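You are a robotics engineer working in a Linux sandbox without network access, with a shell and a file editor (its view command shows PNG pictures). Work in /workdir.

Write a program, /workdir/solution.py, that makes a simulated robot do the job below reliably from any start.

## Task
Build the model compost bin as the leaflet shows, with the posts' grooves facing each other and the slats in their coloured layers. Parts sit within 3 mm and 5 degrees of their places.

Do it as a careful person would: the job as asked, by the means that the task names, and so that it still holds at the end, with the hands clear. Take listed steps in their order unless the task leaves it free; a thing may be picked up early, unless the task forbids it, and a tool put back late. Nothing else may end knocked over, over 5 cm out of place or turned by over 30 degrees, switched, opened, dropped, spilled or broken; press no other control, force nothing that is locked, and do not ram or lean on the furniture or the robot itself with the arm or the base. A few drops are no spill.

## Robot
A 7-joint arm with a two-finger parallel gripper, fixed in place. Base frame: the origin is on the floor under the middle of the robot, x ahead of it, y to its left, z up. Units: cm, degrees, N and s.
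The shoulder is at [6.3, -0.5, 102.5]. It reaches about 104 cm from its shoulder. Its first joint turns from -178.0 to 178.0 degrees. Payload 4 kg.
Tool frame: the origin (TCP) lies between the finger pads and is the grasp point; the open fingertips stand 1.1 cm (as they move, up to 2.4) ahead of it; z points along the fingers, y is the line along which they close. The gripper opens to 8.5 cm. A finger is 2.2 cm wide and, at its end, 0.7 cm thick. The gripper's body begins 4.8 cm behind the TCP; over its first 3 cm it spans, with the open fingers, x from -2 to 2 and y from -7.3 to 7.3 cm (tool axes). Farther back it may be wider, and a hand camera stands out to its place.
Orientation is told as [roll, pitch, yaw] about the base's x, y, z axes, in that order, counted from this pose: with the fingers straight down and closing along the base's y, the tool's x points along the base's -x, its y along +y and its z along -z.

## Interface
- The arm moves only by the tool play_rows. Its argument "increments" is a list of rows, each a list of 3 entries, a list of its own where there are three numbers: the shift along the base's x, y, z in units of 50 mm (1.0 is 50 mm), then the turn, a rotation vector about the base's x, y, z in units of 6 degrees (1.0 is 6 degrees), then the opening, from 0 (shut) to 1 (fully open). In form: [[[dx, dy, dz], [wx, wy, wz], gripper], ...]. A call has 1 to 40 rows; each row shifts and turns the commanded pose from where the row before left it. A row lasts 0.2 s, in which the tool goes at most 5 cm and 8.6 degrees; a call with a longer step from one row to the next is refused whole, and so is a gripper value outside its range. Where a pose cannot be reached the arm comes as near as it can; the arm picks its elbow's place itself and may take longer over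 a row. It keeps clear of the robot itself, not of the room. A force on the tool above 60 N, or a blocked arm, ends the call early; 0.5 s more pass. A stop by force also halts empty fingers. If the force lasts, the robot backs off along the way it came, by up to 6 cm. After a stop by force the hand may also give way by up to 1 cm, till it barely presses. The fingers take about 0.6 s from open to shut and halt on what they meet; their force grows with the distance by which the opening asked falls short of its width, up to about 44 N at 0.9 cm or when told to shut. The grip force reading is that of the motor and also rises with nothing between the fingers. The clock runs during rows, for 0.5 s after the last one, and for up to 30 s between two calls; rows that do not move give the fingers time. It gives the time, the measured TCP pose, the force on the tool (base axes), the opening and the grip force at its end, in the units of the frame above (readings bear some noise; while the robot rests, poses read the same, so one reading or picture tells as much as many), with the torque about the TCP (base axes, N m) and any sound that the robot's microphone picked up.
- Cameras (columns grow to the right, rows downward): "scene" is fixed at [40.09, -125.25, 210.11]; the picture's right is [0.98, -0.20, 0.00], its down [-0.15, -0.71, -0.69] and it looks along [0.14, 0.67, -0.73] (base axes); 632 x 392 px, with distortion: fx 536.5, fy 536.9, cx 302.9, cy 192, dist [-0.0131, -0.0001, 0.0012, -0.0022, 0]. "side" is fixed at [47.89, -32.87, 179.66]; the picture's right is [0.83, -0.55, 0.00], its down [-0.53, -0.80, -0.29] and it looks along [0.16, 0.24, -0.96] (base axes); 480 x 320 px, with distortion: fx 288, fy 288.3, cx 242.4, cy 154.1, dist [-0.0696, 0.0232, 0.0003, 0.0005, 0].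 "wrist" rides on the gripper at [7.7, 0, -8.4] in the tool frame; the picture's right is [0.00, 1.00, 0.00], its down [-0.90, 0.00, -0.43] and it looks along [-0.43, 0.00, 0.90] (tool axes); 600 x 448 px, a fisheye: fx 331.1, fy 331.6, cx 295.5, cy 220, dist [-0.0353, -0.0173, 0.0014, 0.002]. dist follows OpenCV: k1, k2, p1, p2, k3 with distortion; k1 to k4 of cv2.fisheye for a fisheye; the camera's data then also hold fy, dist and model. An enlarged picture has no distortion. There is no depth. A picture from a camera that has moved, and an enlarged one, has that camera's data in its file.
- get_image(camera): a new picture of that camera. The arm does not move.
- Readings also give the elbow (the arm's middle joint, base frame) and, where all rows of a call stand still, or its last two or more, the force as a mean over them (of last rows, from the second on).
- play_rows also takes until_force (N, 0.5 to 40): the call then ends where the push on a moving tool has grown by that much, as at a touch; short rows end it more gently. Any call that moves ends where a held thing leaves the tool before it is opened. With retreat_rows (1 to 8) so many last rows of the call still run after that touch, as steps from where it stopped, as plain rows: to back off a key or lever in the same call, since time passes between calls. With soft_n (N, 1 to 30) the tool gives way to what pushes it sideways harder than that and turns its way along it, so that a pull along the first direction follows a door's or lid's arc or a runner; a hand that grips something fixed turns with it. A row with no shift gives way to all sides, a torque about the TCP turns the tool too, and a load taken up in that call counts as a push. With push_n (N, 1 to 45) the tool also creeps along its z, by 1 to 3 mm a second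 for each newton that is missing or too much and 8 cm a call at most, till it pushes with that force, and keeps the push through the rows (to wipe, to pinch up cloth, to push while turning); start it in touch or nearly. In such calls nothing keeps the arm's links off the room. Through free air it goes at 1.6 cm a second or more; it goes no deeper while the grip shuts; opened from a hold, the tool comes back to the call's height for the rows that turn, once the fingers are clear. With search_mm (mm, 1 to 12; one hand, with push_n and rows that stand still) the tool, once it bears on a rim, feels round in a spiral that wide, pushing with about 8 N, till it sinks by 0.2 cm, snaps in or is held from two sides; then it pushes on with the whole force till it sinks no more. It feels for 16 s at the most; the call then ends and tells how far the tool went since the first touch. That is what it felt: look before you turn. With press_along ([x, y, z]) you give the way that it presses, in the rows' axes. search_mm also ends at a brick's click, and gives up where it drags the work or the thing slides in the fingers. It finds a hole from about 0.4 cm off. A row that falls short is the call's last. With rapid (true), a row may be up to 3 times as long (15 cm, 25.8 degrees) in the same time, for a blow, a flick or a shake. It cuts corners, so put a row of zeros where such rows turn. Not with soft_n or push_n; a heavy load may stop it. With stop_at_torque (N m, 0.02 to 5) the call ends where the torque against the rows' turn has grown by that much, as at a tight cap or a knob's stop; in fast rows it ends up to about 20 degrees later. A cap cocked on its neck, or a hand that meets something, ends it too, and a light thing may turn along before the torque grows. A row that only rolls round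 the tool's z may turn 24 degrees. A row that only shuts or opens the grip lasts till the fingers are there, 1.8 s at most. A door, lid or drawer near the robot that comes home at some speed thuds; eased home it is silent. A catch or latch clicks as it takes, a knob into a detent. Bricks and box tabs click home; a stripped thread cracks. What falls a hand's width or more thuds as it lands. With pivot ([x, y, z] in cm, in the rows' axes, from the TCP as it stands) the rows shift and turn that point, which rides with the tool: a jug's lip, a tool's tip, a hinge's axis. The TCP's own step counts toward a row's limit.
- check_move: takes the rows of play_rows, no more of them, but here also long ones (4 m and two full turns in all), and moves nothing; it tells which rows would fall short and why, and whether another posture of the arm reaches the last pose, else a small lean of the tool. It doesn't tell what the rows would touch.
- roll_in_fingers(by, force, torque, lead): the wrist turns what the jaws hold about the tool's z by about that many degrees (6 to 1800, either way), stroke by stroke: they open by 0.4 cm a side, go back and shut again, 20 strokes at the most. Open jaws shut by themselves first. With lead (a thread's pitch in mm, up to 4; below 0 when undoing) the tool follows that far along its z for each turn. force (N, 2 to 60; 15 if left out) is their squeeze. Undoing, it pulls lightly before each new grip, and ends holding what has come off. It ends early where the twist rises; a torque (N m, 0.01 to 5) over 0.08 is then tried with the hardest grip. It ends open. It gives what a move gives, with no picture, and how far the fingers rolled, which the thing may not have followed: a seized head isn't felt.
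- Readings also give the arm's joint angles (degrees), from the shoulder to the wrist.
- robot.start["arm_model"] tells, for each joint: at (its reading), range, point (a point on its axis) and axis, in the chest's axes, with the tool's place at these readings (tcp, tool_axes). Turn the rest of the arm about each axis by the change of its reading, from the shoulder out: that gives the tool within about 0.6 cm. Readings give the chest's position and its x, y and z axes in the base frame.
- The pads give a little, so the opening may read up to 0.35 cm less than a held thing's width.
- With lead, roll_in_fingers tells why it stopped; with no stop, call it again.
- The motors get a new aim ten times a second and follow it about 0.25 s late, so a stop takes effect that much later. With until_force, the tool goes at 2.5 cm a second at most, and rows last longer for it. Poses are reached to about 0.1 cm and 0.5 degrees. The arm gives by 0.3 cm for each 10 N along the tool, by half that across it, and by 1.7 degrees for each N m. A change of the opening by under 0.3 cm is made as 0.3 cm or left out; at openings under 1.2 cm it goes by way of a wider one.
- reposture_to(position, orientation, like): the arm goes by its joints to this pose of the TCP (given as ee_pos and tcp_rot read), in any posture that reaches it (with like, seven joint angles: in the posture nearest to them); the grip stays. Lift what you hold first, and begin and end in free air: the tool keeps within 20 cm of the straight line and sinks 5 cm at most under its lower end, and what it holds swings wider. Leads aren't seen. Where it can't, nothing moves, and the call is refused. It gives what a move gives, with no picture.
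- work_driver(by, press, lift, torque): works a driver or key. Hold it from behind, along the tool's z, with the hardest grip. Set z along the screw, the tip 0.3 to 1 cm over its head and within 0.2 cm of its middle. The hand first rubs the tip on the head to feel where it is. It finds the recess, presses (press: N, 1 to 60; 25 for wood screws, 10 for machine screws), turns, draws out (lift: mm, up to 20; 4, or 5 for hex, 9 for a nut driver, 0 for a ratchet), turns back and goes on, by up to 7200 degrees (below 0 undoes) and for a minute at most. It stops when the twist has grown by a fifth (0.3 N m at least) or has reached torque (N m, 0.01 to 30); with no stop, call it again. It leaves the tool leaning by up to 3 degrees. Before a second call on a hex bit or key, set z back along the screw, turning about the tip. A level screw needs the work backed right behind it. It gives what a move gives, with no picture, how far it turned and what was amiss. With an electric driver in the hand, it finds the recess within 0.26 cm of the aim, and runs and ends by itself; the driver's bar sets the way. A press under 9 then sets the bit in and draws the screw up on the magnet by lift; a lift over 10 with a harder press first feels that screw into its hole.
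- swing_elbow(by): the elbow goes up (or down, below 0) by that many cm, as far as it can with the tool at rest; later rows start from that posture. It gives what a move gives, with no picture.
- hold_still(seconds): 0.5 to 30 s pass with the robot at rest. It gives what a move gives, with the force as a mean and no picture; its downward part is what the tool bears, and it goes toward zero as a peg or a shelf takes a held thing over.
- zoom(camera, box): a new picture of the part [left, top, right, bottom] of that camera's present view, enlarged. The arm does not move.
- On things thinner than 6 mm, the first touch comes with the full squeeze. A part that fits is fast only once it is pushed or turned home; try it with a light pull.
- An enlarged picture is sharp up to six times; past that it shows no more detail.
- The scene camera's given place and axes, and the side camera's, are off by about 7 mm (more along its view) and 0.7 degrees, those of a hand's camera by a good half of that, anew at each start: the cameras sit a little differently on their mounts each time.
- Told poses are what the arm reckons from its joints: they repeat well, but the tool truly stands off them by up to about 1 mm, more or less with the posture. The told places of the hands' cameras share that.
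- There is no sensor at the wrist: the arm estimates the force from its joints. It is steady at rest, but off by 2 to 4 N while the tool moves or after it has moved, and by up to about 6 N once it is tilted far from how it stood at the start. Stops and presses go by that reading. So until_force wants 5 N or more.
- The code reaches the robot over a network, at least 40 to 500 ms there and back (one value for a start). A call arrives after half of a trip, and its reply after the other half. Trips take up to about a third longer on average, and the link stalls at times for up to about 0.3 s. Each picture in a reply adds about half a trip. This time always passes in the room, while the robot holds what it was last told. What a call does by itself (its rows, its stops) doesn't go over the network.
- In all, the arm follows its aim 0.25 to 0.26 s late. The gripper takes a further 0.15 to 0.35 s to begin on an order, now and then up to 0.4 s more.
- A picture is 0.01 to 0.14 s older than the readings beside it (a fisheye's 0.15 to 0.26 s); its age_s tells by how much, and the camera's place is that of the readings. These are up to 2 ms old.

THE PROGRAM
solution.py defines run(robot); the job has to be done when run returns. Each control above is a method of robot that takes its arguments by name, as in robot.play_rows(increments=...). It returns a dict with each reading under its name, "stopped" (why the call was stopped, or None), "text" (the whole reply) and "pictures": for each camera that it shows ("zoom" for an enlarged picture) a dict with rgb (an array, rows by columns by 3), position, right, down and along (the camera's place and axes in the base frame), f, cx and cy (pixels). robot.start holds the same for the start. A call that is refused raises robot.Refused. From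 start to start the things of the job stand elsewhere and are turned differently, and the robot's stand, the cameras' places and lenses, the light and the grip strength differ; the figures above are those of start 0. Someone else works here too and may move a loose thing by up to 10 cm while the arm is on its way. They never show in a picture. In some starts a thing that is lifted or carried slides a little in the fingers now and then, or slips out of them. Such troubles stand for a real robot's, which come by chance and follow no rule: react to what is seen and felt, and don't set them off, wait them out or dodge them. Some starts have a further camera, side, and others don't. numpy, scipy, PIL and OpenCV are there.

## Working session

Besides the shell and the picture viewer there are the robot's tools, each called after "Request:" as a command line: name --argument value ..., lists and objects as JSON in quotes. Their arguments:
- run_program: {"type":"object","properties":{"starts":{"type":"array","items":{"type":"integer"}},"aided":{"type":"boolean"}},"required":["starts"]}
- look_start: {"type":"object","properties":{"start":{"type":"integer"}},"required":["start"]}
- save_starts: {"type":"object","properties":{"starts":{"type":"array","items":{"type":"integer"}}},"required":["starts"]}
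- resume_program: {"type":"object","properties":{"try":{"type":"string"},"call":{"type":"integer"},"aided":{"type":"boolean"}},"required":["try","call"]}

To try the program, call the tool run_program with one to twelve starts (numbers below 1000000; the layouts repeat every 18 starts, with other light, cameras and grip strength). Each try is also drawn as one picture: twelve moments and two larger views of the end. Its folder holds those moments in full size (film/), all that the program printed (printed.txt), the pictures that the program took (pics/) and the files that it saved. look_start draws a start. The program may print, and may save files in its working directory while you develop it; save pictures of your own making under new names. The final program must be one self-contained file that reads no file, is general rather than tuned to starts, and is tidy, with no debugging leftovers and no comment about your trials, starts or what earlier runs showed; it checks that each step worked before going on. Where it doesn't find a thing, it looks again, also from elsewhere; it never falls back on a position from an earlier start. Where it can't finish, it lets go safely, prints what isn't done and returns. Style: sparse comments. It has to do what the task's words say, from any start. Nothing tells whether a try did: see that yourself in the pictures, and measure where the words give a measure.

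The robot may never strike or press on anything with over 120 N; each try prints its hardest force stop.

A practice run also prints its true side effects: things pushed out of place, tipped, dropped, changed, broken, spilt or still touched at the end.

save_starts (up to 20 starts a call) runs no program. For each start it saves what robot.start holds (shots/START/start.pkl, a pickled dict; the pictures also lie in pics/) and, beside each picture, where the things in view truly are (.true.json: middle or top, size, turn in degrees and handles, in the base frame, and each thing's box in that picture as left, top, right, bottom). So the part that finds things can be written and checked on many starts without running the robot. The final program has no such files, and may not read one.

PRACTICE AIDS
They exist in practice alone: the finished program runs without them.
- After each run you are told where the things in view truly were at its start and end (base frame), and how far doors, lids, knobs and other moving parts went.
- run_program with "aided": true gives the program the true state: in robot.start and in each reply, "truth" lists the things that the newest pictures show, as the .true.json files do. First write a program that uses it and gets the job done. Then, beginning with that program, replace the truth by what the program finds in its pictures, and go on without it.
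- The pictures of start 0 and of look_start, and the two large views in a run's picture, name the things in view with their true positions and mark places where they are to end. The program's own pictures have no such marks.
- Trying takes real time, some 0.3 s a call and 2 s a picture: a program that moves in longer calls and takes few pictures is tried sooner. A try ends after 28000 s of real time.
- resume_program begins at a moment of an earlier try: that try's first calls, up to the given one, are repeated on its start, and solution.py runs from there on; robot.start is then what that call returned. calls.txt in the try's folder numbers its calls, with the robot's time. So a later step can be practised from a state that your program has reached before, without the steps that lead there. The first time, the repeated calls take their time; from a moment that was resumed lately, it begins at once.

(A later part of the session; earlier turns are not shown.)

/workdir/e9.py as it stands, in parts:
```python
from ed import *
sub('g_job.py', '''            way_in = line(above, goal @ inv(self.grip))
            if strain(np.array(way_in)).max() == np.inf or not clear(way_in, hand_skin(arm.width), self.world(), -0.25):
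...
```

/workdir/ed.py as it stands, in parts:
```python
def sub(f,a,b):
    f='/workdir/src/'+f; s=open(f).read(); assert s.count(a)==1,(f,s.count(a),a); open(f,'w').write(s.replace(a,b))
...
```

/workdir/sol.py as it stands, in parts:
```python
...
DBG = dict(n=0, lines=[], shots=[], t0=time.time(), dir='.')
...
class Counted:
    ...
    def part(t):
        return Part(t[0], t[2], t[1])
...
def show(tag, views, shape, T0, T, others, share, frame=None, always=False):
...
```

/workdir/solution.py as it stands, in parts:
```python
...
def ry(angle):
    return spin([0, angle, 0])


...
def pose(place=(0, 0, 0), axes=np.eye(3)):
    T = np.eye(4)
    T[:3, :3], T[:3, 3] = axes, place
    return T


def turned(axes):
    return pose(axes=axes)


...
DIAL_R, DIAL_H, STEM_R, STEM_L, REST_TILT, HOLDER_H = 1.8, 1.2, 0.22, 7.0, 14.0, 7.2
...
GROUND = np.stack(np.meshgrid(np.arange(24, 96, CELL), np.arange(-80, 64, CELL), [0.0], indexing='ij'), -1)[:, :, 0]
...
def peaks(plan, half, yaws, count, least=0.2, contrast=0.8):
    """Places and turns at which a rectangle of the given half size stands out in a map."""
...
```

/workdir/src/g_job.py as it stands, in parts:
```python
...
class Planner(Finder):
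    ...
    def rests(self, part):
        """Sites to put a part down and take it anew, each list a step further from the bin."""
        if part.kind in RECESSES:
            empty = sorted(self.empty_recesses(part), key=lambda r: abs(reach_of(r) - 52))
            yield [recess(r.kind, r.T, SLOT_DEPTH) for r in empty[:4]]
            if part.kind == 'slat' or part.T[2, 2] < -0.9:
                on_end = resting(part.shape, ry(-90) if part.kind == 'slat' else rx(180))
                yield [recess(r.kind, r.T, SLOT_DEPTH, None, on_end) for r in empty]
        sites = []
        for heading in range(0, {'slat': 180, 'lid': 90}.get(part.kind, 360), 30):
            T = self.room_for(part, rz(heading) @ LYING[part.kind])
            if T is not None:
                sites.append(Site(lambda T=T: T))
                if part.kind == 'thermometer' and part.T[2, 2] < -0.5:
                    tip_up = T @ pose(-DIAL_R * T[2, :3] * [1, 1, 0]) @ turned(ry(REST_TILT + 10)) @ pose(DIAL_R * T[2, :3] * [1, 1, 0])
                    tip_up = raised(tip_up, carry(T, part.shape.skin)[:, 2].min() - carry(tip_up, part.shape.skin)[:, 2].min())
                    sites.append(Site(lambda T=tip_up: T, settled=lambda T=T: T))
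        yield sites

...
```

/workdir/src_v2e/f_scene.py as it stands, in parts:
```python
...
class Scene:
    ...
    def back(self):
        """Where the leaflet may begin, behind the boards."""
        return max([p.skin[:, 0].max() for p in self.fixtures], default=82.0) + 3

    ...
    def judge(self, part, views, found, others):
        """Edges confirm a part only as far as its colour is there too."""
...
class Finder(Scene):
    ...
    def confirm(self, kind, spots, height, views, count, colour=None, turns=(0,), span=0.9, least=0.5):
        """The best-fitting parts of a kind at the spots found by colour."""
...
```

```bash
cd /workdir && sed -n 1250,1600p solution.py
```

```text
        shift, turn = difference(part.T, T)
        part.T = T
        return norm(shift) + norm(turn) / 10

    def inspect(self, tool, landmarks, fitted=False):
        """Measures the landmarks from near a tool pose, if need be from a second place."""
        for skip in (0, 6):
            self.travel(self.vantage(tool, landmarks, skip))
            changes = [self.measure(p, fitted) for p in landmarks]
            if None not in changes:
                return max(changes)
        part = landmarks[changes.index(None)]
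        self.unsure |= part not in self.loose
        if part.kind in TWINS:
            self.lose(part)
        raise Trouble('the %s is not where it was' % part.name)

    def measure_grip(self, levelled=False):
        """Finds how the held part sits between the fingers; returns whether it clearly sits as it did."""
        part, tool = self.held, self.arm.tool
        T, lens = tool @ self.grip, self.lens_at(tool)
        lens.hand = self.in_the_way(tool, False)
        points = carry(T, lens.visible(part.shape, T, ()).mean(1))
        views = [self.picture(points, 0.5, False)]
        pads = tool @ pose([0, 0, fingertip(self.arm.width) - 1.0])
        sigma = IN_HAND * ([1, 1, 1, 6, 1, 6] if self.arm.width > 2.7 or part.kind == 'thermometer' else 1)
        found, share = fit_held(views, part.shape, T, sigma, pads, levelled)
        if share < (0.58 if part.kind in ('post', 'slat') else 0.45):
            self.slack = 3.5
            raise Trouble('cannot see how the %s is held' % part.name)
        self.grip, self.slack = inv(tool) @ found, 0.0
        shift, turn = difference(T, found)
        return share > 0.85 and norm(shift) + norm(turn) / 12 < 0.2


# ---------------------------------------------------------------- finding the parts

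ALL_ROUND = [(0, 45, 0, 24), (0, 20, 13, 23), (0, -8, 0, 24), (0, 20, -13, 23)]
WIDE_ROUND = [(0, 12, 0, 36), (0, 26, 12, 34), (0, 26, -12, 34), (0, -4, 0, 34)]
BOARD_TOP = TABLE + BOARD_H


class Finder(Scene):
    def __init__(self, robot):
        super().__init__(robot)
        self.asides = itertools.cycle((0.0, 5.0, -5.0))

    def missing(self, kind, colour=None):
        return KIT[kind, colour] - sum((p.kind, p.colour) == (kind, colour) for p in self.parts())

    def refresh(self):
        """Looks for lost parts where they were last, and failing that over the whole table."""
        if self.lost or self.unsure:
            self.arm.set_opening(FULL_OPENING)
        for part in list(self.lost.values()):
            self.unsure = self.unsure or not self.examine(part, part.middle)
        for _ in range(2):
            if self.unsure:
                self.survey(next(self.asides))
                self.unsure = any(self.missing(*k) > 0 for k in KIT)
        self.lost, self.unsure = {}, False

    def survey(self, aside):
        views = self.overview(aside)
        (self.check_base if self.calibrated else self.find_base)(views)
        spots = [p.T for p in self.fixtures if p.kind in FLAT]
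        if len(spots) < 2:
            wood = sum(plan_view(views, t, [BOARD_TOP]) for t in ('wood', 'lid', 'post') + COLOURS).clip(0, 1)
            found = peaks(wood, (15, 15.2), range(-45, 45, 3), 2, 0.4)
            spots = sorted((raised(T, self.base.T[2, 3] - BASE_H + BOARD_H) for T, _ in found), key=lambda T: -T[1, 3])
        for T in spots:
            views += self.views_of(carry(T, rectangle(17, 17, 0)), [
                (0, 12, 0, 42), (0, 26, 9 + aside, 40), (0, 26, -9 + aside, 40), (0, -4, 0, 40)], 1.0)
        self.fixtures = [p for p in self.fixtures if p.kind not in FLAT] + [
            p for kind, T in zip(('rack', 'tray'), spots) for p in self.confirm(kind, [(T, 1)], 0, views, 1, None, range(-4, 5), 2.0, 0.25)]
        if len(self.flats()) < 3:
            raise Trouble('the rack and the tray are not both in view')
        self.find_standing(views)
        for kind, colour in KIT:
            for _ in range(self.missing(kind, colour)):
                part = Part(kind, np.eye(4), colour)
                if not self.search(self.lost.get(part.name, part), views):
                    break

    def overview(self, aside):
        views = []
        for x, y, heading in ((62, 20, 8), (64, -10, -4), (60, -38, -14)):
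            axes = attitude(heading, 10)
            T = lifted(pose([x - aside, y + aside, TABLE + 50] - axes @ self.camera[:3, 3], axes), 0)
            if not self.base and not views:
                self.arm.move(raised(self.arm.tool, max(0, TABLE + 34 - self.arm.tool[2, 3])))
                self.arm.reposture(T)
            self.travel(T)
            views.append(self.picture())
        self.white = table_white(views)
        for v in views:
            v.white = self.white
        return views

    def base_by_colour(self, views):
        zone = over(self.base, GROUND, 13.0) if self.calibrated else True
        spots = peaks(plan_view(views, 'base', [TABLE + BASE_H]) * zone, (10, 10), range(0, 90, 3), 1, 0.15)
        if not spots:
            raise Trouble('the base is not in view')
        return raised(spots[0][0], TABLE + BASE_H)

    def find_base(self, views):
        """Finds the base, and on it how the hand's camera truly sits."""
        self.base = Part('base', self.base_by_colour(views))
        close = self.views_of(carry(self.base.T, rectangle(10, 10, 0)), [
            (0, 24, 0, 33), (0, 8, 9, 32), (75, 15, 0, 32), (135, -3, 0, 31), (0, 8, -9, 32), (-75, 15, 0, 32),
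            (-135, -3, 0, 31)], 1.5)
        result = calibrate(close, self.base.T, self.mount)
        if result is None or result[2] > 0.04:
            raise Trouble('the base did not show well enough to calibrate the camera')
        self.mount, self.base.T, self.calibrated = result[0], result[1], True
        for v in views:
            v.remount(self.mount)

    def check_base(self, views):
        """Follows the base, with what is built on it, if it has been moved."""
        before = self.base.T
        for again in (False, True):
            if again:
                self.move_base(nearest(self.base_by_colour(views) @ yaws(4), before))
            close = self.views_of(carry(self.base.T, rectangle(10, 10, 0)), [(0, 24, 0, 36), (0, 8, 10, 35), (0, 8, -10, 35)], 3.0)
            views += close
            for span, turns in ((0.6, (0,)), (3.0, range(-8, 9, 2))):
                T, share = self.refit(self.base, close, span, turns)
                if share > (0.35 if norm(difference(before, T)[0]) < 0.3 else 0.55):
                    return self.move_base(T)
        self.move_base(before)
        raise Trouble('the base is not in view')

    def move_base(self, T):
        for part in self.built.values():
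            part.T = T @ inv(self.base.T) @ part.T
        self.base.T = T

    def confirm(self, kind, spots, height, views, count, colour=None, turns=(0,), span=0.9, least=0.5):
        """The best-fitting parts of a kind at the spots found by colour."""
        found = []
        for T, score in spots:
            part = Part(kind, raised(T, height), colour)
            near = [v for v in views if v.covers(v.project(part.middle))]
            if near and (kind in FLAT or all(norm(part.middle - p.middle) > 1.5 for p in self.parts())):
                part.T, share = self.refit(part, sorted(near, key=lambda v: -v.scale(part.middle))[:4], span, turns)
                if share > least:
                    found.append((share + score / 2, part))
        best = []
        for _, part in sorted(found, key=lambda f: -f[0]):
            if len(best) < count and all(norm(part.middle - p.middle) > 2.0 for p in best):
                best.append(part)
        return best

    def find_standing(self, views):
        """Finds the parts that stand on the boards, and remembers the recesses that hold them."""
        boards, foot = [p for p in self.fixtures if p.kind in FLAT], BOARD_TOP - SLOT_DEPTH
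        zone = np.any([over(p, GROUND, 1.0) for p in boards], 0)

        def wanted(kind, colour=None):
            return self.missing(kind, colour) * (Part(kind, None, colour).name not in self.lost)

        def standing(material, heights, half, turns, count):
            return peaks(plan_view(views, material, BOARD_TOP + np.array(heights)) * zone, half, turns, count + 1, 0.15)

        if self.missing('lid'):
            for T, score in peaks(plan_view(views, 'lid', [BOARD_TOP + LID_FOOT + LID_H]), (8.7, 8.7), range(0, 90, 3), 1, 0.4):
                self.loose += self.confirm('lid', [(T, score)], self.floor(T[:3, 3]) + LID_FOOT, views, 1, None, range(-3, 4))
        if wanted('tube'):
            self.loose += self.confirm('tube', standing('tube', (2, 5, 8, 11), (0.9, 0.9), [0], 1), foot, views, 1)
        if wanted('post'):
            spots = standing('post', (2, 5, 8), (1.1, 1.1), [0], 5)
            self.loose += self.confirm('post', spots, foot, views, wanted('post'), None, range(0, 360, 6), 1.4)
            spots = [s for s in spots if all(norm((s[0][:3, 3] - p.middle)[:2]) > 3 for p in self.loose)]
            self.fixtures += self.confirm('holder', spots, BOARD_TOP, views, 3 - len(self.fixtures))
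        for colour in COLOURS:
            if wanted('slat', colour):
                spots = standing(colour, [2.2], (6.35, 0.4), range(0, 180, 3), 4)
                self.loose += self.confirm('slat', spots, foot, views, wanted('slat', colour), colour, range(-2, 3), least=0.4)
        for part, board in itertools.product(self.loose, boards):
            if (part.kind in RECESSES and part.upright and over(board, part.middle) and part.T[2, 3] < foot + SLOT_DEPTH / 2
                    and all(norm(p.T[:2, 3] - part.T[:2, 3]) > 2 for p in self.recesses())):
                self.homes.append((RECESSES[part.kind], board.kind, inv(board.T) @ raised(part.T, SLOT_DEPTH)))

    def recesses(self):
        return [Part(kind, board.T @ T) for kind, on, T in self.homes for board in self.fixtures if board.kind == on]

    def spots(self, part, plan, count, contrast):
        """The places that stand out in a map, with those first where the part is likely to be."""
        if part.name in self.lost:
            likely = norm((GROUND - part.middle)[..., :2], axis=-1) < 15
        else:
            likely = np.any([over(p, GROUND, 4.0) for p in self.fixtures if p.kind == ('rack' if part.colour else 'tray')], 0)
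        zone = np.any([over(p, GROUND, 25.0 if part.name in self.lost else 5.0) for p in self.flats()], 0)
        found = peaks(plan * zone * (GROUND[..., 0] < self.back()) * np.where(likely, 1.0, 0.3), (1.6, 1.6), [0], count, 0.01, contrast)
        return [T[:3, 3] for T, _ in found]

    def search(self, part, views):
        """Examines the places where the pictures show something unknown in the part's colour."""
        if part.kind == 'thermometer':
            return self.search_thermometer(part, views, 5)
        known = [s for p in self.parts() if p.material in ALIKE[part.material] for s in p.solids(0.2)]
        plan = sum(plan_view(views, part.material, [TABLE + h], known) for h in (0.8, 2.2, 3.6))
        places = self.spots(part, plan, 4, 0.3) + [part.middle] * (part.name in self.lost)
        return any(self.examine(part, place) for place in places)

    def search_thermometer(self, part, views, count):
        """Steel has no colour of its own: it shows by edges that no known thing accounts for."""
        plates = [p for p in self.parts() if p.kind in FLAT + ('lid',)]
        outlines = np.concatenate([carry(raised(p.T, -depth), p.shape.lines) for p in plates + self.recesses()
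                                   for depth in np.arange(0, {'base': BASE_H, 'lid': 0}.get(p.kind, BOARD_H) + 0.3, 0.45)])
        known = [s for p in self.parts() if p not in plates for s in p.solids(0.3)]
        cues = {v: strange_edges(v, outlines) for v in views if v.fisheye is None}
        plan = np.max([plan_view(cues, cues.get, [TABLE + h], known) for h in (1.2, 2.6, 4.0)], 0)
        if ('lid',) in self.built:
            lid = self.built['lid',]
            plan = np.where(over(lid, GROUND), plan_view(cues, cues.get, [lid.T[2, 3] + 2.4]), plan)
        return any(self.locate_thermometer(part, place) for place in self.spots(part, plan, count, 0.3))

    def keep(self, part, T, share):
        """Puts a part on the map if the pictures confirm it and it rests on something."""
        solid = skin(part.shape.solids[:1 if part.kind == 'thermometer' else None], 0.4)
        gap = Solids(self.screens() + [TABLE_TOP]).gap(carry(T, solid))
        if share < 0.5 or not (-1.7 if part.kind != 'thermometer' else -0.5) < gap < 0.4:
            return False
        part.T = T
        self.loose.append(part)
        self.lost.pop(part.name, None)
        return True

    def examine(self, part, place):
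        """Looks from four sides for a part that lies any way up near a place."""
        if part.kind == 'thermometer':
            around = np.array([*place[:2], self.floor(place)]) + ring(14, 0, 8)[:, 0]
            return (self.locate_thermometer(part, part.T[:3, 3])
                    or self.search_thermometer(part, self.views_of(around, WIDE_ROUND, 0), 2))
        things = [p for p in self.parts() if p.kind not in FLAT + ('lid',)]
        alike, screens = ([s for p in things if (p.material in ALIKE[part.material]) == same for s in p.solids(0.15)]
                          for same in (True, False))
        for reach in (11.0, 9.0):
            centre = np.array([*place[:2], self.floor(place) + max(1.5, part.shape.middle[2])])
            views = self.views_of(centre + ring(reach, 0, 8)[:, 0], ALL_ROUND, 0)
            votes = [evidence(v, part.material, alike, screens) for v in views]
            found = lump(views, votes, centre, self.world())
            if found is None:
                return False
            place, axes = found
            if norm((place - centre)[:2]) < 4:
                break
        return self.keep(part, *self.pose_of(part, views, votes, place, axes[0 if part.kind == 'lid' else 2]))

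    def pose_of(self, part, views, votes, middle, axis):
        """Pose of a part from its rough middle and axis. Its top is up, or else away from where its foot came down."""
        shape, others = part.shape, self.screens()

        def wedged(T):
            """By how much a slat would sit deeper in a board than a slot allows at its lean."""
            points = carry(T, shape.skin)
            depth = max((p.T[2, 3] - points[over(p, points, -0.4), 2]).max(initial=0) for p in self.flats())
            return max(0.0, depth * abs(T[2, 1]) - 0.25) if part.kind == 'slat' else 0.0

        upwards = axis[2] if abs(axis[2]) > 0.5 else axis @ (middle - [*part.T[:2, 3], middle[2]] + part.T[:3, 2])
        frame = pose(middle, along(axis if upwards > 0 else -axis))
        period, posture = {'slat': (180, ry(-90)), 'tube': (1, rz(0))}.get(part.kind, (90, rz(0)))
        guesses = [frame @ turned(rz(a) @ posture) @ pose(-shape.middle) for a in range(0, period, 30)]
        covers = sorted((cover_best(views, votes, shape, T, self.floor(middle), wedged) for T in guesses), key=lambda c: -c[1])
        twins = POST_TURNS if part.kind == 'post' else yaws(1)
        guesses = [T @ S for T, score in covers[:3] if score >= covers[0][1] - 0.3 * abs(covers[0][1]) for S in twins]
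        T, share = max((self.judge(part, views, fit(views, shape, T, FREE, others, 0.4), others) for T in guesses + part.hints),
                       key=lambda f: f[1] - wedged(f[0]))
        if part.kind == 'slat' and abs(T[2, 1]) > 0.97:
            middle = carry(T, shape.middle)
            flat = shifted(resting(shape, rz(bearing(T[:3, 0])) @ rx(90)), [*middle[:2], self.floor(middle)])
            flat, flat_share = self.judge(part, views, fit(views, shape, flat, RESTING, others), others)
            if flat_share > share - 0.3 + abs(carry(flat, shape.middle) - middle)[2] / 2:
                T, share = flat, flat_share
        return T @ FLIP[part.kind] if part.kind == 'slat' and T[2, 2] < 0 else T, share

    def locate_thermometer(self, part, place):
        """Finds the thermometer, lying or standing on its dial, from the place of its head."""
        head, world, others = np.array([*place[:2], self.floor(place) + DIAL_R]), self.world(), self.screens()
        views = self.views_of(head + ring(7.0, 0, 8)[:, 0], [(0, 22, 0, 25), (65, 0, 0, 25), (-65, 0, 0, 25)], 0)
        guesses = [raised(p.T, HOLDER_H) for p in self.fixtures if p.kind == 'holder' and norm(p.T[:2, 3] - head[:2]) < 4]
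        for floor in {self.floor(head + d) for d in ring(1.5, 0, 8)[:, 0]}:
            guesses.append(pose([*head[:2], floor + DIAL_H], rx(180)))
            for heading, tilt in itertools.product(range(0, 360, 8), (14.5, 7, 0, -7, -13, 22)):
                T = pose([*head[:2], floor + DIAL_R + 0.1], rz(heading) @ ry(90 - tilt)) @ pose(-DIAL_H / 2 * UP)
                if -0.6 < world.gap(carry(T, np.outer([-3, -4, -5, -6, -7], UP))) < (0.9 if tilt else 9):
                    guesses.append(T)
        guesses = scan(views, part.shape, guesses, 2.6, 0.2, others, 6) + part.hints
        T, share = max((fit(views, part.shape, T, FREE, others, 0.4) for T in guesses), key=lambda f: f[1])
        return norm(T[:2, 3] - head[:2]) < 5 and self.keep(part, pose(T[:3, 3], along(T[:3, 2])), share)


# ---------------------------------------------------------------- choosing the next move

STAGES = [[('post', k) for k in range(4)], [('tube',)], *[[('slat', k, layer) for k in range(4)] for layer in range(3)],
          [('lid',)], [('thermometer',)]]
LIFT = {'post': 2.5, 'tube': 2.5, 'slat': 3.8, 'lid': 2.5, 'thermometer': 2.5}
LYING = {'post': ry(90), 'tube': ry(90), 'slat': rx(90), 'lid': rz(0), 'thermometer': ry(90 - REST_TILT)}
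REGRASP, HARD, DEAD_END, ANY_COST = 8.0, 24.0, 45.0, 80.0
Drag = namedtuple('Drag', 'at shift')


class Site:
    """Where a part goes: the landmarks that fix the place, how deep the part sinks in, and the cost from there on."""

    def __init__(self, goal, depth=0.0, landmarks=(), key=None, settled=None):
        self.goal, self.depth, self.landmarks, self.key, self.settled, self.cost = goal, depth, landmarks, key, settled or goal, 0.0

    def goals(self, kind):
        return self.goal() @ (yaws(4) if kind == 'post' and not self.key else TWINS[kind])


def upright_at(point, heading):
    return pose(point, rz(heading))


def recess(kind, T, depth, key=None, posture=np.eye(4)):
    mouth = Part(kind, T)
    return Site(lambda: upright_at(mouth.T[:3, 3] - depth * UP, bearing(mouth.T[:3, 0])) @ posture, depth, [mouth], key)


def reach_of(part):
    return norm((part.middle - SHOULDER)[:2])


def handled(part):
    """The pose to take a part in: a far slat is tipped towards the robot within the play of its slot."""
    away = carry(inv(part.T), SHOULDER)[1]
    if part.kind != 'slat' or not part.upright or abs(away) < 69:
        return part.T
    return part.T @ pose(0.55 * UP, rx(-4 * np.sign(away))) @ pose(-0.55 * UP)


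def label(key):
    return '%s slat' % COLOURS[key[2]] if key[0] == 'slat' else key[0]


class Planner(Finder):
    def __init__(self, robot):
        super().__init__(robot)
        self.failed_grasps, self.rescues = [], 3

    def site(self, key):
        kind, base = key[0], self.base.T
        level = base[2, 3]
        if kind == 'post':
            a, b = CORNERS[key[1]]
            return recess('socket', base @ pose([PITCH * a, PITCH * b, 0], rz(90 * key[1])), SOCKET_DEPTH, key)
```

```bash
cd /workdir && grep -n "self.width, self.force" -B3 -A4 src/d_arm.py; grep -n "T, share = max((self.judge(part, views, f, others) for f in fits)" -A4 src/f_scene.py; grep -n "p for kind, T in zip(('rack', 'tray'), spots)" -B2 -A2 src/f_scene.py
```

```text
90-    def read(self, reply):
91-        R = Rotation.from_euler('xyz', reply['tcp_rot'], degrees=True).as_matrix()
92-        self.tool = pose(reply['ee_pos'], R @ FINGERS_DOWN)
93:        self.width, self.force = reply['grip_width'], np.array(reply['force'])
94-        self.joints, self.stopped = np.array(reply['joint angles']), reply['stopped']
95-        self.reply = reply  #DBG
96-
97-    def check_hold(self):
201:        T, share = max((self.judge(part, views, f, others) for f in fits), key=lambda f: f[1])
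202-        show('refit ' + part.name, views, part.shape, part.T, T, others, share)  #DBG
203-        return T, share
204-
205-    def measure(self, part, fitted=False):
292-                (0, 12, 0, 42), (0, 26, 9 + aside, 40), (0, 26, -9 + aside, 40), (0, -4, 0, 40)], 1.0)
293-        self.fixtures = [p for p in self.fixtures if p.kind not in FLAT] + [
294:            p for kind, T in zip(('rack', 'tray'), spots) for p in self.confirm(kind, [(T, 1)], 0, views, 1, None, range(-4, 5), 2.0, 0.25)]
295-        if len(self.flats()) < 3:
296-            raise Trouble('the rack and the tray are not both in view')
```

```bash
cd /workdir && python - <<'E'
from ed import *
sub('d_arm.py',"""        self.width, self.force = reply['grip_width'], np.array(reply['force'])
        self.joints, self.stopped = np.array(reply['joint angles']), reply['stopped']
        self.reply = reply  #DBG
""","""        self.width, self.joints, self.stopped = reply['grip_width'], reply['joint angles'], reply['stopped']
        self.reply, self.force = reply, np.array(reply['force'])  #DBG
""")
sub('f_scene.py',"""        T, share = max((self.judge(part, views, f, others) for f in fits), key=lambda f: f[1])
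        show('refit ' + part.name, views, part.shape, part.T, T, others, share)  #DBG
        return T, share
""","""        T, share = max((self.judge(part, views, f, others) for f in fits), key=lambda f: f[1])  #DBG
        show('refit ' + part.name, views, part.shape, part.T, T, others, share)  #DBG
        return T, share  #DBG
        return max((self.judge(part, views, f, others) for f in fits), key=lambda f: f[1])
""")
sub('f_scene.py',"""            p for kind, T in zip(('rack', 'tray'), spots) for p in self.confirm(kind, [(T, 1)], 0, views, 1, None, range(-4, 5), 2.0, 0.25)]
""","""            p for kind, T in zip(('rack', 'tray'), spots)
            for p in self.confirm(kind, [(T, 1)], 0, views, 1, None, range(-4, 5), 2.0, 0.25)]
""")
sub('f_scene.py',"""        found = peaks(plan * zone * (GROUND[..., 0] < self.back()) * np.where(likely, 1.0, 0.3), (1.6, 1.6), [0], count, 0.01, contrast)
        return [T[:3, 3] for T, _ in found]
""","""        plan = plan * zone * (GROUND[..., 0] < self.back()) * np.where(likely, 1.0, 0.3)
        return [T[:3, 3] for T, _ in peaks(plan, (1.6, 1.6), [0], count, 0.01, contrast)]
""")
sub('g_job.py',"""                    tip_up = T @ pose(-DIAL_R * T[2, :3] * [1, 1, 0]) @ turned(ry(REST_TILT + 10)) @ pose(DIAL_R * T[2, :3] * [1, 1, 0])
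""","""                    rim = -DIAL_R * T[2, :3] * [1, 1, 0]
                    tip_up = T @ pose(rim, ry(REST_TILT + 10)) @ pose(-rim)
""")
E
grep -n "\.joints" src/*.py; python build.py --final; python lint.py; python -c "import solution"; awk 'length>132{print NR": "length}' solution.py; tail -45 solution.py; mkdir -p src_v2f && cp src/*.py src_v2f/ && cp solution.py final_v2f.py
```

```text
src/d_arm.py:93:        self.width, self.joints, self.stopped = reply['grip_width'], reply['joint angles'], reply['stopped']
src/d_arm.py:127:            log('   off', shift, turn, self.joints)  #DBG
src/d_arm.py:154:        if abs(self.joints[2]) > 28:
src/d_arm.py:155:            log('   elbow', self.joints)  #DBG
2023 lines
once: ['run']
undefined: set()
attrs never read set()
1444: 136
1669: 136
            arm.loaded = True
            arm.follow([raised(arm.aim, self.clearance(part, arm.tool @ self.grip))], 0.6, until_force=25)
        else:
            above = lifted(arm.aim, arm.aim[2, 3] + TABLE + 20 - carry(arm.aim, self.body())[:, 2].min())
            arm.follow([raised(arm.aim, 2.0)] + ([] if above is None else [above]), 2.0, until_force=25)

    def step(self):
        self.refresh()
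        self.adopt()
        if self.open_sites():
            part, move = self.rescue() or self.plan()
            if isinstance(move, Drag):
                self.drag(part, *move)
            elif self.pick(part, move[1]):
                self.place(*move[2:])

    def build(self):
        """Works through the leaflet; returns why it gave up, if it did."""
        setbacks, idle, least, reason = 0, 0, len(self.to_do()), 'no headway'
        while self.to_do() and setbacks <= MAX_SETBACKS and idle <= MAX_IDLE_STEPS:
            try:
                if setbacks:
                    self.withdraw()
                if self.held:
                    self.put_down(setbacks > 2)
                else:
                    self.step()
                setbacks = 0
            except Exception as trouble:
                setbacks, reason = setbacks + 1, trouble
            idle, least = (0, len(self.to_do())) if len(self.to_do()) < least else (idle + 1, least)
        return reason

    def finish(self):
        for action in (self.withdraw, lambda: self.held and self.let_go(), self.withdraw):
                action()


def run(robot):
    job = Job(robot)
    reason = job.build()
    job.finish()
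    if job.to_do():
        print('Not done (%s): %s' % (reason, ', '.join(map(label, job.to_do()))))Traceback (most recent call last):
  File "<stdin>", line 20, in <module>
  File "/workdir/ed.py", line 2, in sub
    f='/workdir/src/'+f; s=open(f).read(); assert s.count(a)==1,(f,s.count(a),a); open(f,'w').write(s.replace(a,b))
                                                  ^^^^^^^^^^^^^
AssertionError: ('/workdir/src/f_scene.py', 0, '        found = peaks(plan * zone * (GROUND[..., 0] < self.back()) * np.where(likely, 1.0, 0.3), (1.6, 1.6), [0], count, 0.01, contrast)\n        return [T[:3, 3] for T, _ in found]\n')
```

```bash
cd /workdir && grep -n "found = peaks(plan \* zone" -A4 src/f_scene.py
```

```text
420:        found = peaks(plan * zone * (GROUND[..., 0] < self.back()) * np.where(likely, 1.0, 0.3), (1.6, 1.6), [0], count, 0.01, contrast)
421-        log('spots', part.name, [(T[:2, 3], round(s, 3)) for T, s in found])  #DBG
422-        return [T[:3, 3] for T, _ in found]
423-
424-    def search(self, part, views):
```

```bash
cd /workdir && python - <<'E'
from ed import *
sub('f_scene.py',"""        found = peaks(plan * zone * (GROUND[..., 0] < self.back()) * np.where(likely, 1.0, 0.3), (1.6, 1.6), [0], count, 0.01, contrast)
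""","""        plan = plan * zone * (GROUND[..., 0] < self.back()) * np.where(likely, 1.0, 0.3)
        found = peaks(plan, (1.6, 1.6), [0], count, 0.01, contrast)
""")
sub('g_job.py',"""                    tip_up = T @ pose(-DIAL_R * T[2, :3] * [1, 1, 0]) @ turned(ry(REST_TILT + 10)) @ pose(DIAL_R * T[2, :3] * [1, 1, 0])
""","""                    rim = -DIAL_R * T[2, :3] * [1, 1, 0]
                    tip_up = T @ pose(rim, ry(REST_TILT + 10)) @ pose(-rim)
""")
E
python build.py --final; python lint.py; python -c "import solution"; awk 'length>132{print NR": "length}' solution.py; cp src/*.py src_v2f/ && cp solution.py final_v2f.py; diff -r src src_v2e
```

```text
2025 lines
once: ['run']
undefined: set()
attrs never read set()
diff -r src/d_arm.py src_v2e/d_arm.py
93,94c93,95
<         self.width, self.joints, self.stopped = reply['grip_width'], reply['joint angles'], reply['stopped']
<         self.reply, self.force = reply, np.array(reply['force'])  #DBG
---
>         self.width, self.force = reply['grip_width'], np.array(reply['force'])
>         self.joints, self.stopped = np.array(reply['joint angles']), reply['stopped']
>         self.reply = reply  #DBG
diff -r src/f_scene.py src_v2e/f_scene.py
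201c201
<         T, share = max((self.judge(part, views, f, others) for f in fits), key=lambda f: f[1])  #DBG
---
>         T, share = max((self.judge(part, views, f, others) for f in fits), key=lambda f: f[1])
203,204c203
<         return T, share  #DBG
<         return max((self.judge(part, views, f, others) for f in fits), key=lambda f: f[1])
---
>         return T, share
295,296c294
<             p for kind, T in zip(('rack', 'tray'), spots)
<             for p in self.confirm(kind, [(T, 1)], 0, views, 1, None, range(-4, 5), 2.0, 0.25)]
---
>             p for kind, T in zip(('rack', 'tray'), spots) for p in self.confirm(kind, [(T, 1)], 0, views, 1, None, range(-4, 5), 2.0, 0.25)]
420,421c418
<         plan = plan * zone * (GROUND[..., 0] < self.back()) * np.where(likely, 1.0, 0.3)
<         found = peaks(plan, (1.6, 1.6), [0], count, 0.01, contrast)
---
>         found = peaks(plan * zone * (GROUND[..., 0] < self.back()) * np.where(likely, 1.0, 0.3), (1.6, 1.6), [0], count, 0.01, contrast)
diff -r src/g_job.py src_v2e/g_job.py
129,130c129
<                     rim = -DIAL_R * T[2, :3] * [1, 1, 0]
<                     tip_up = T @ pose(rim, ry(REST_TILT + 10)) @ pose(-rim)
---
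>                     tip_up = T @ pose(-DIAL_R * T[2, :3] * [1, 1, 0]) @ turned(ry(REST_TILT + 10)) @ pose(DIAL_R * T[2, :3] * [1, 1, 0])
479,480c478,479
<             except Exception as trouble:
<                 log('TROUBLE', repr(trouble), 't', self.arm.reply['time_s'], 'call', DBG['calls'], self.arm.tool[:3, 3])  #DBG
---
>             except (Trouble, self.robot.Refused) as trouble:
>                 log('TROUBLE', trouble, 't', self.arm.reply['time_s'], 'call', DBG['calls'], self.arm.tool[:3, 3])  #DBG
488c487
<             with contextlib.suppress(Exception):
---
>             with contextlib.suppress(Trouble, self.robot.Refused):
```

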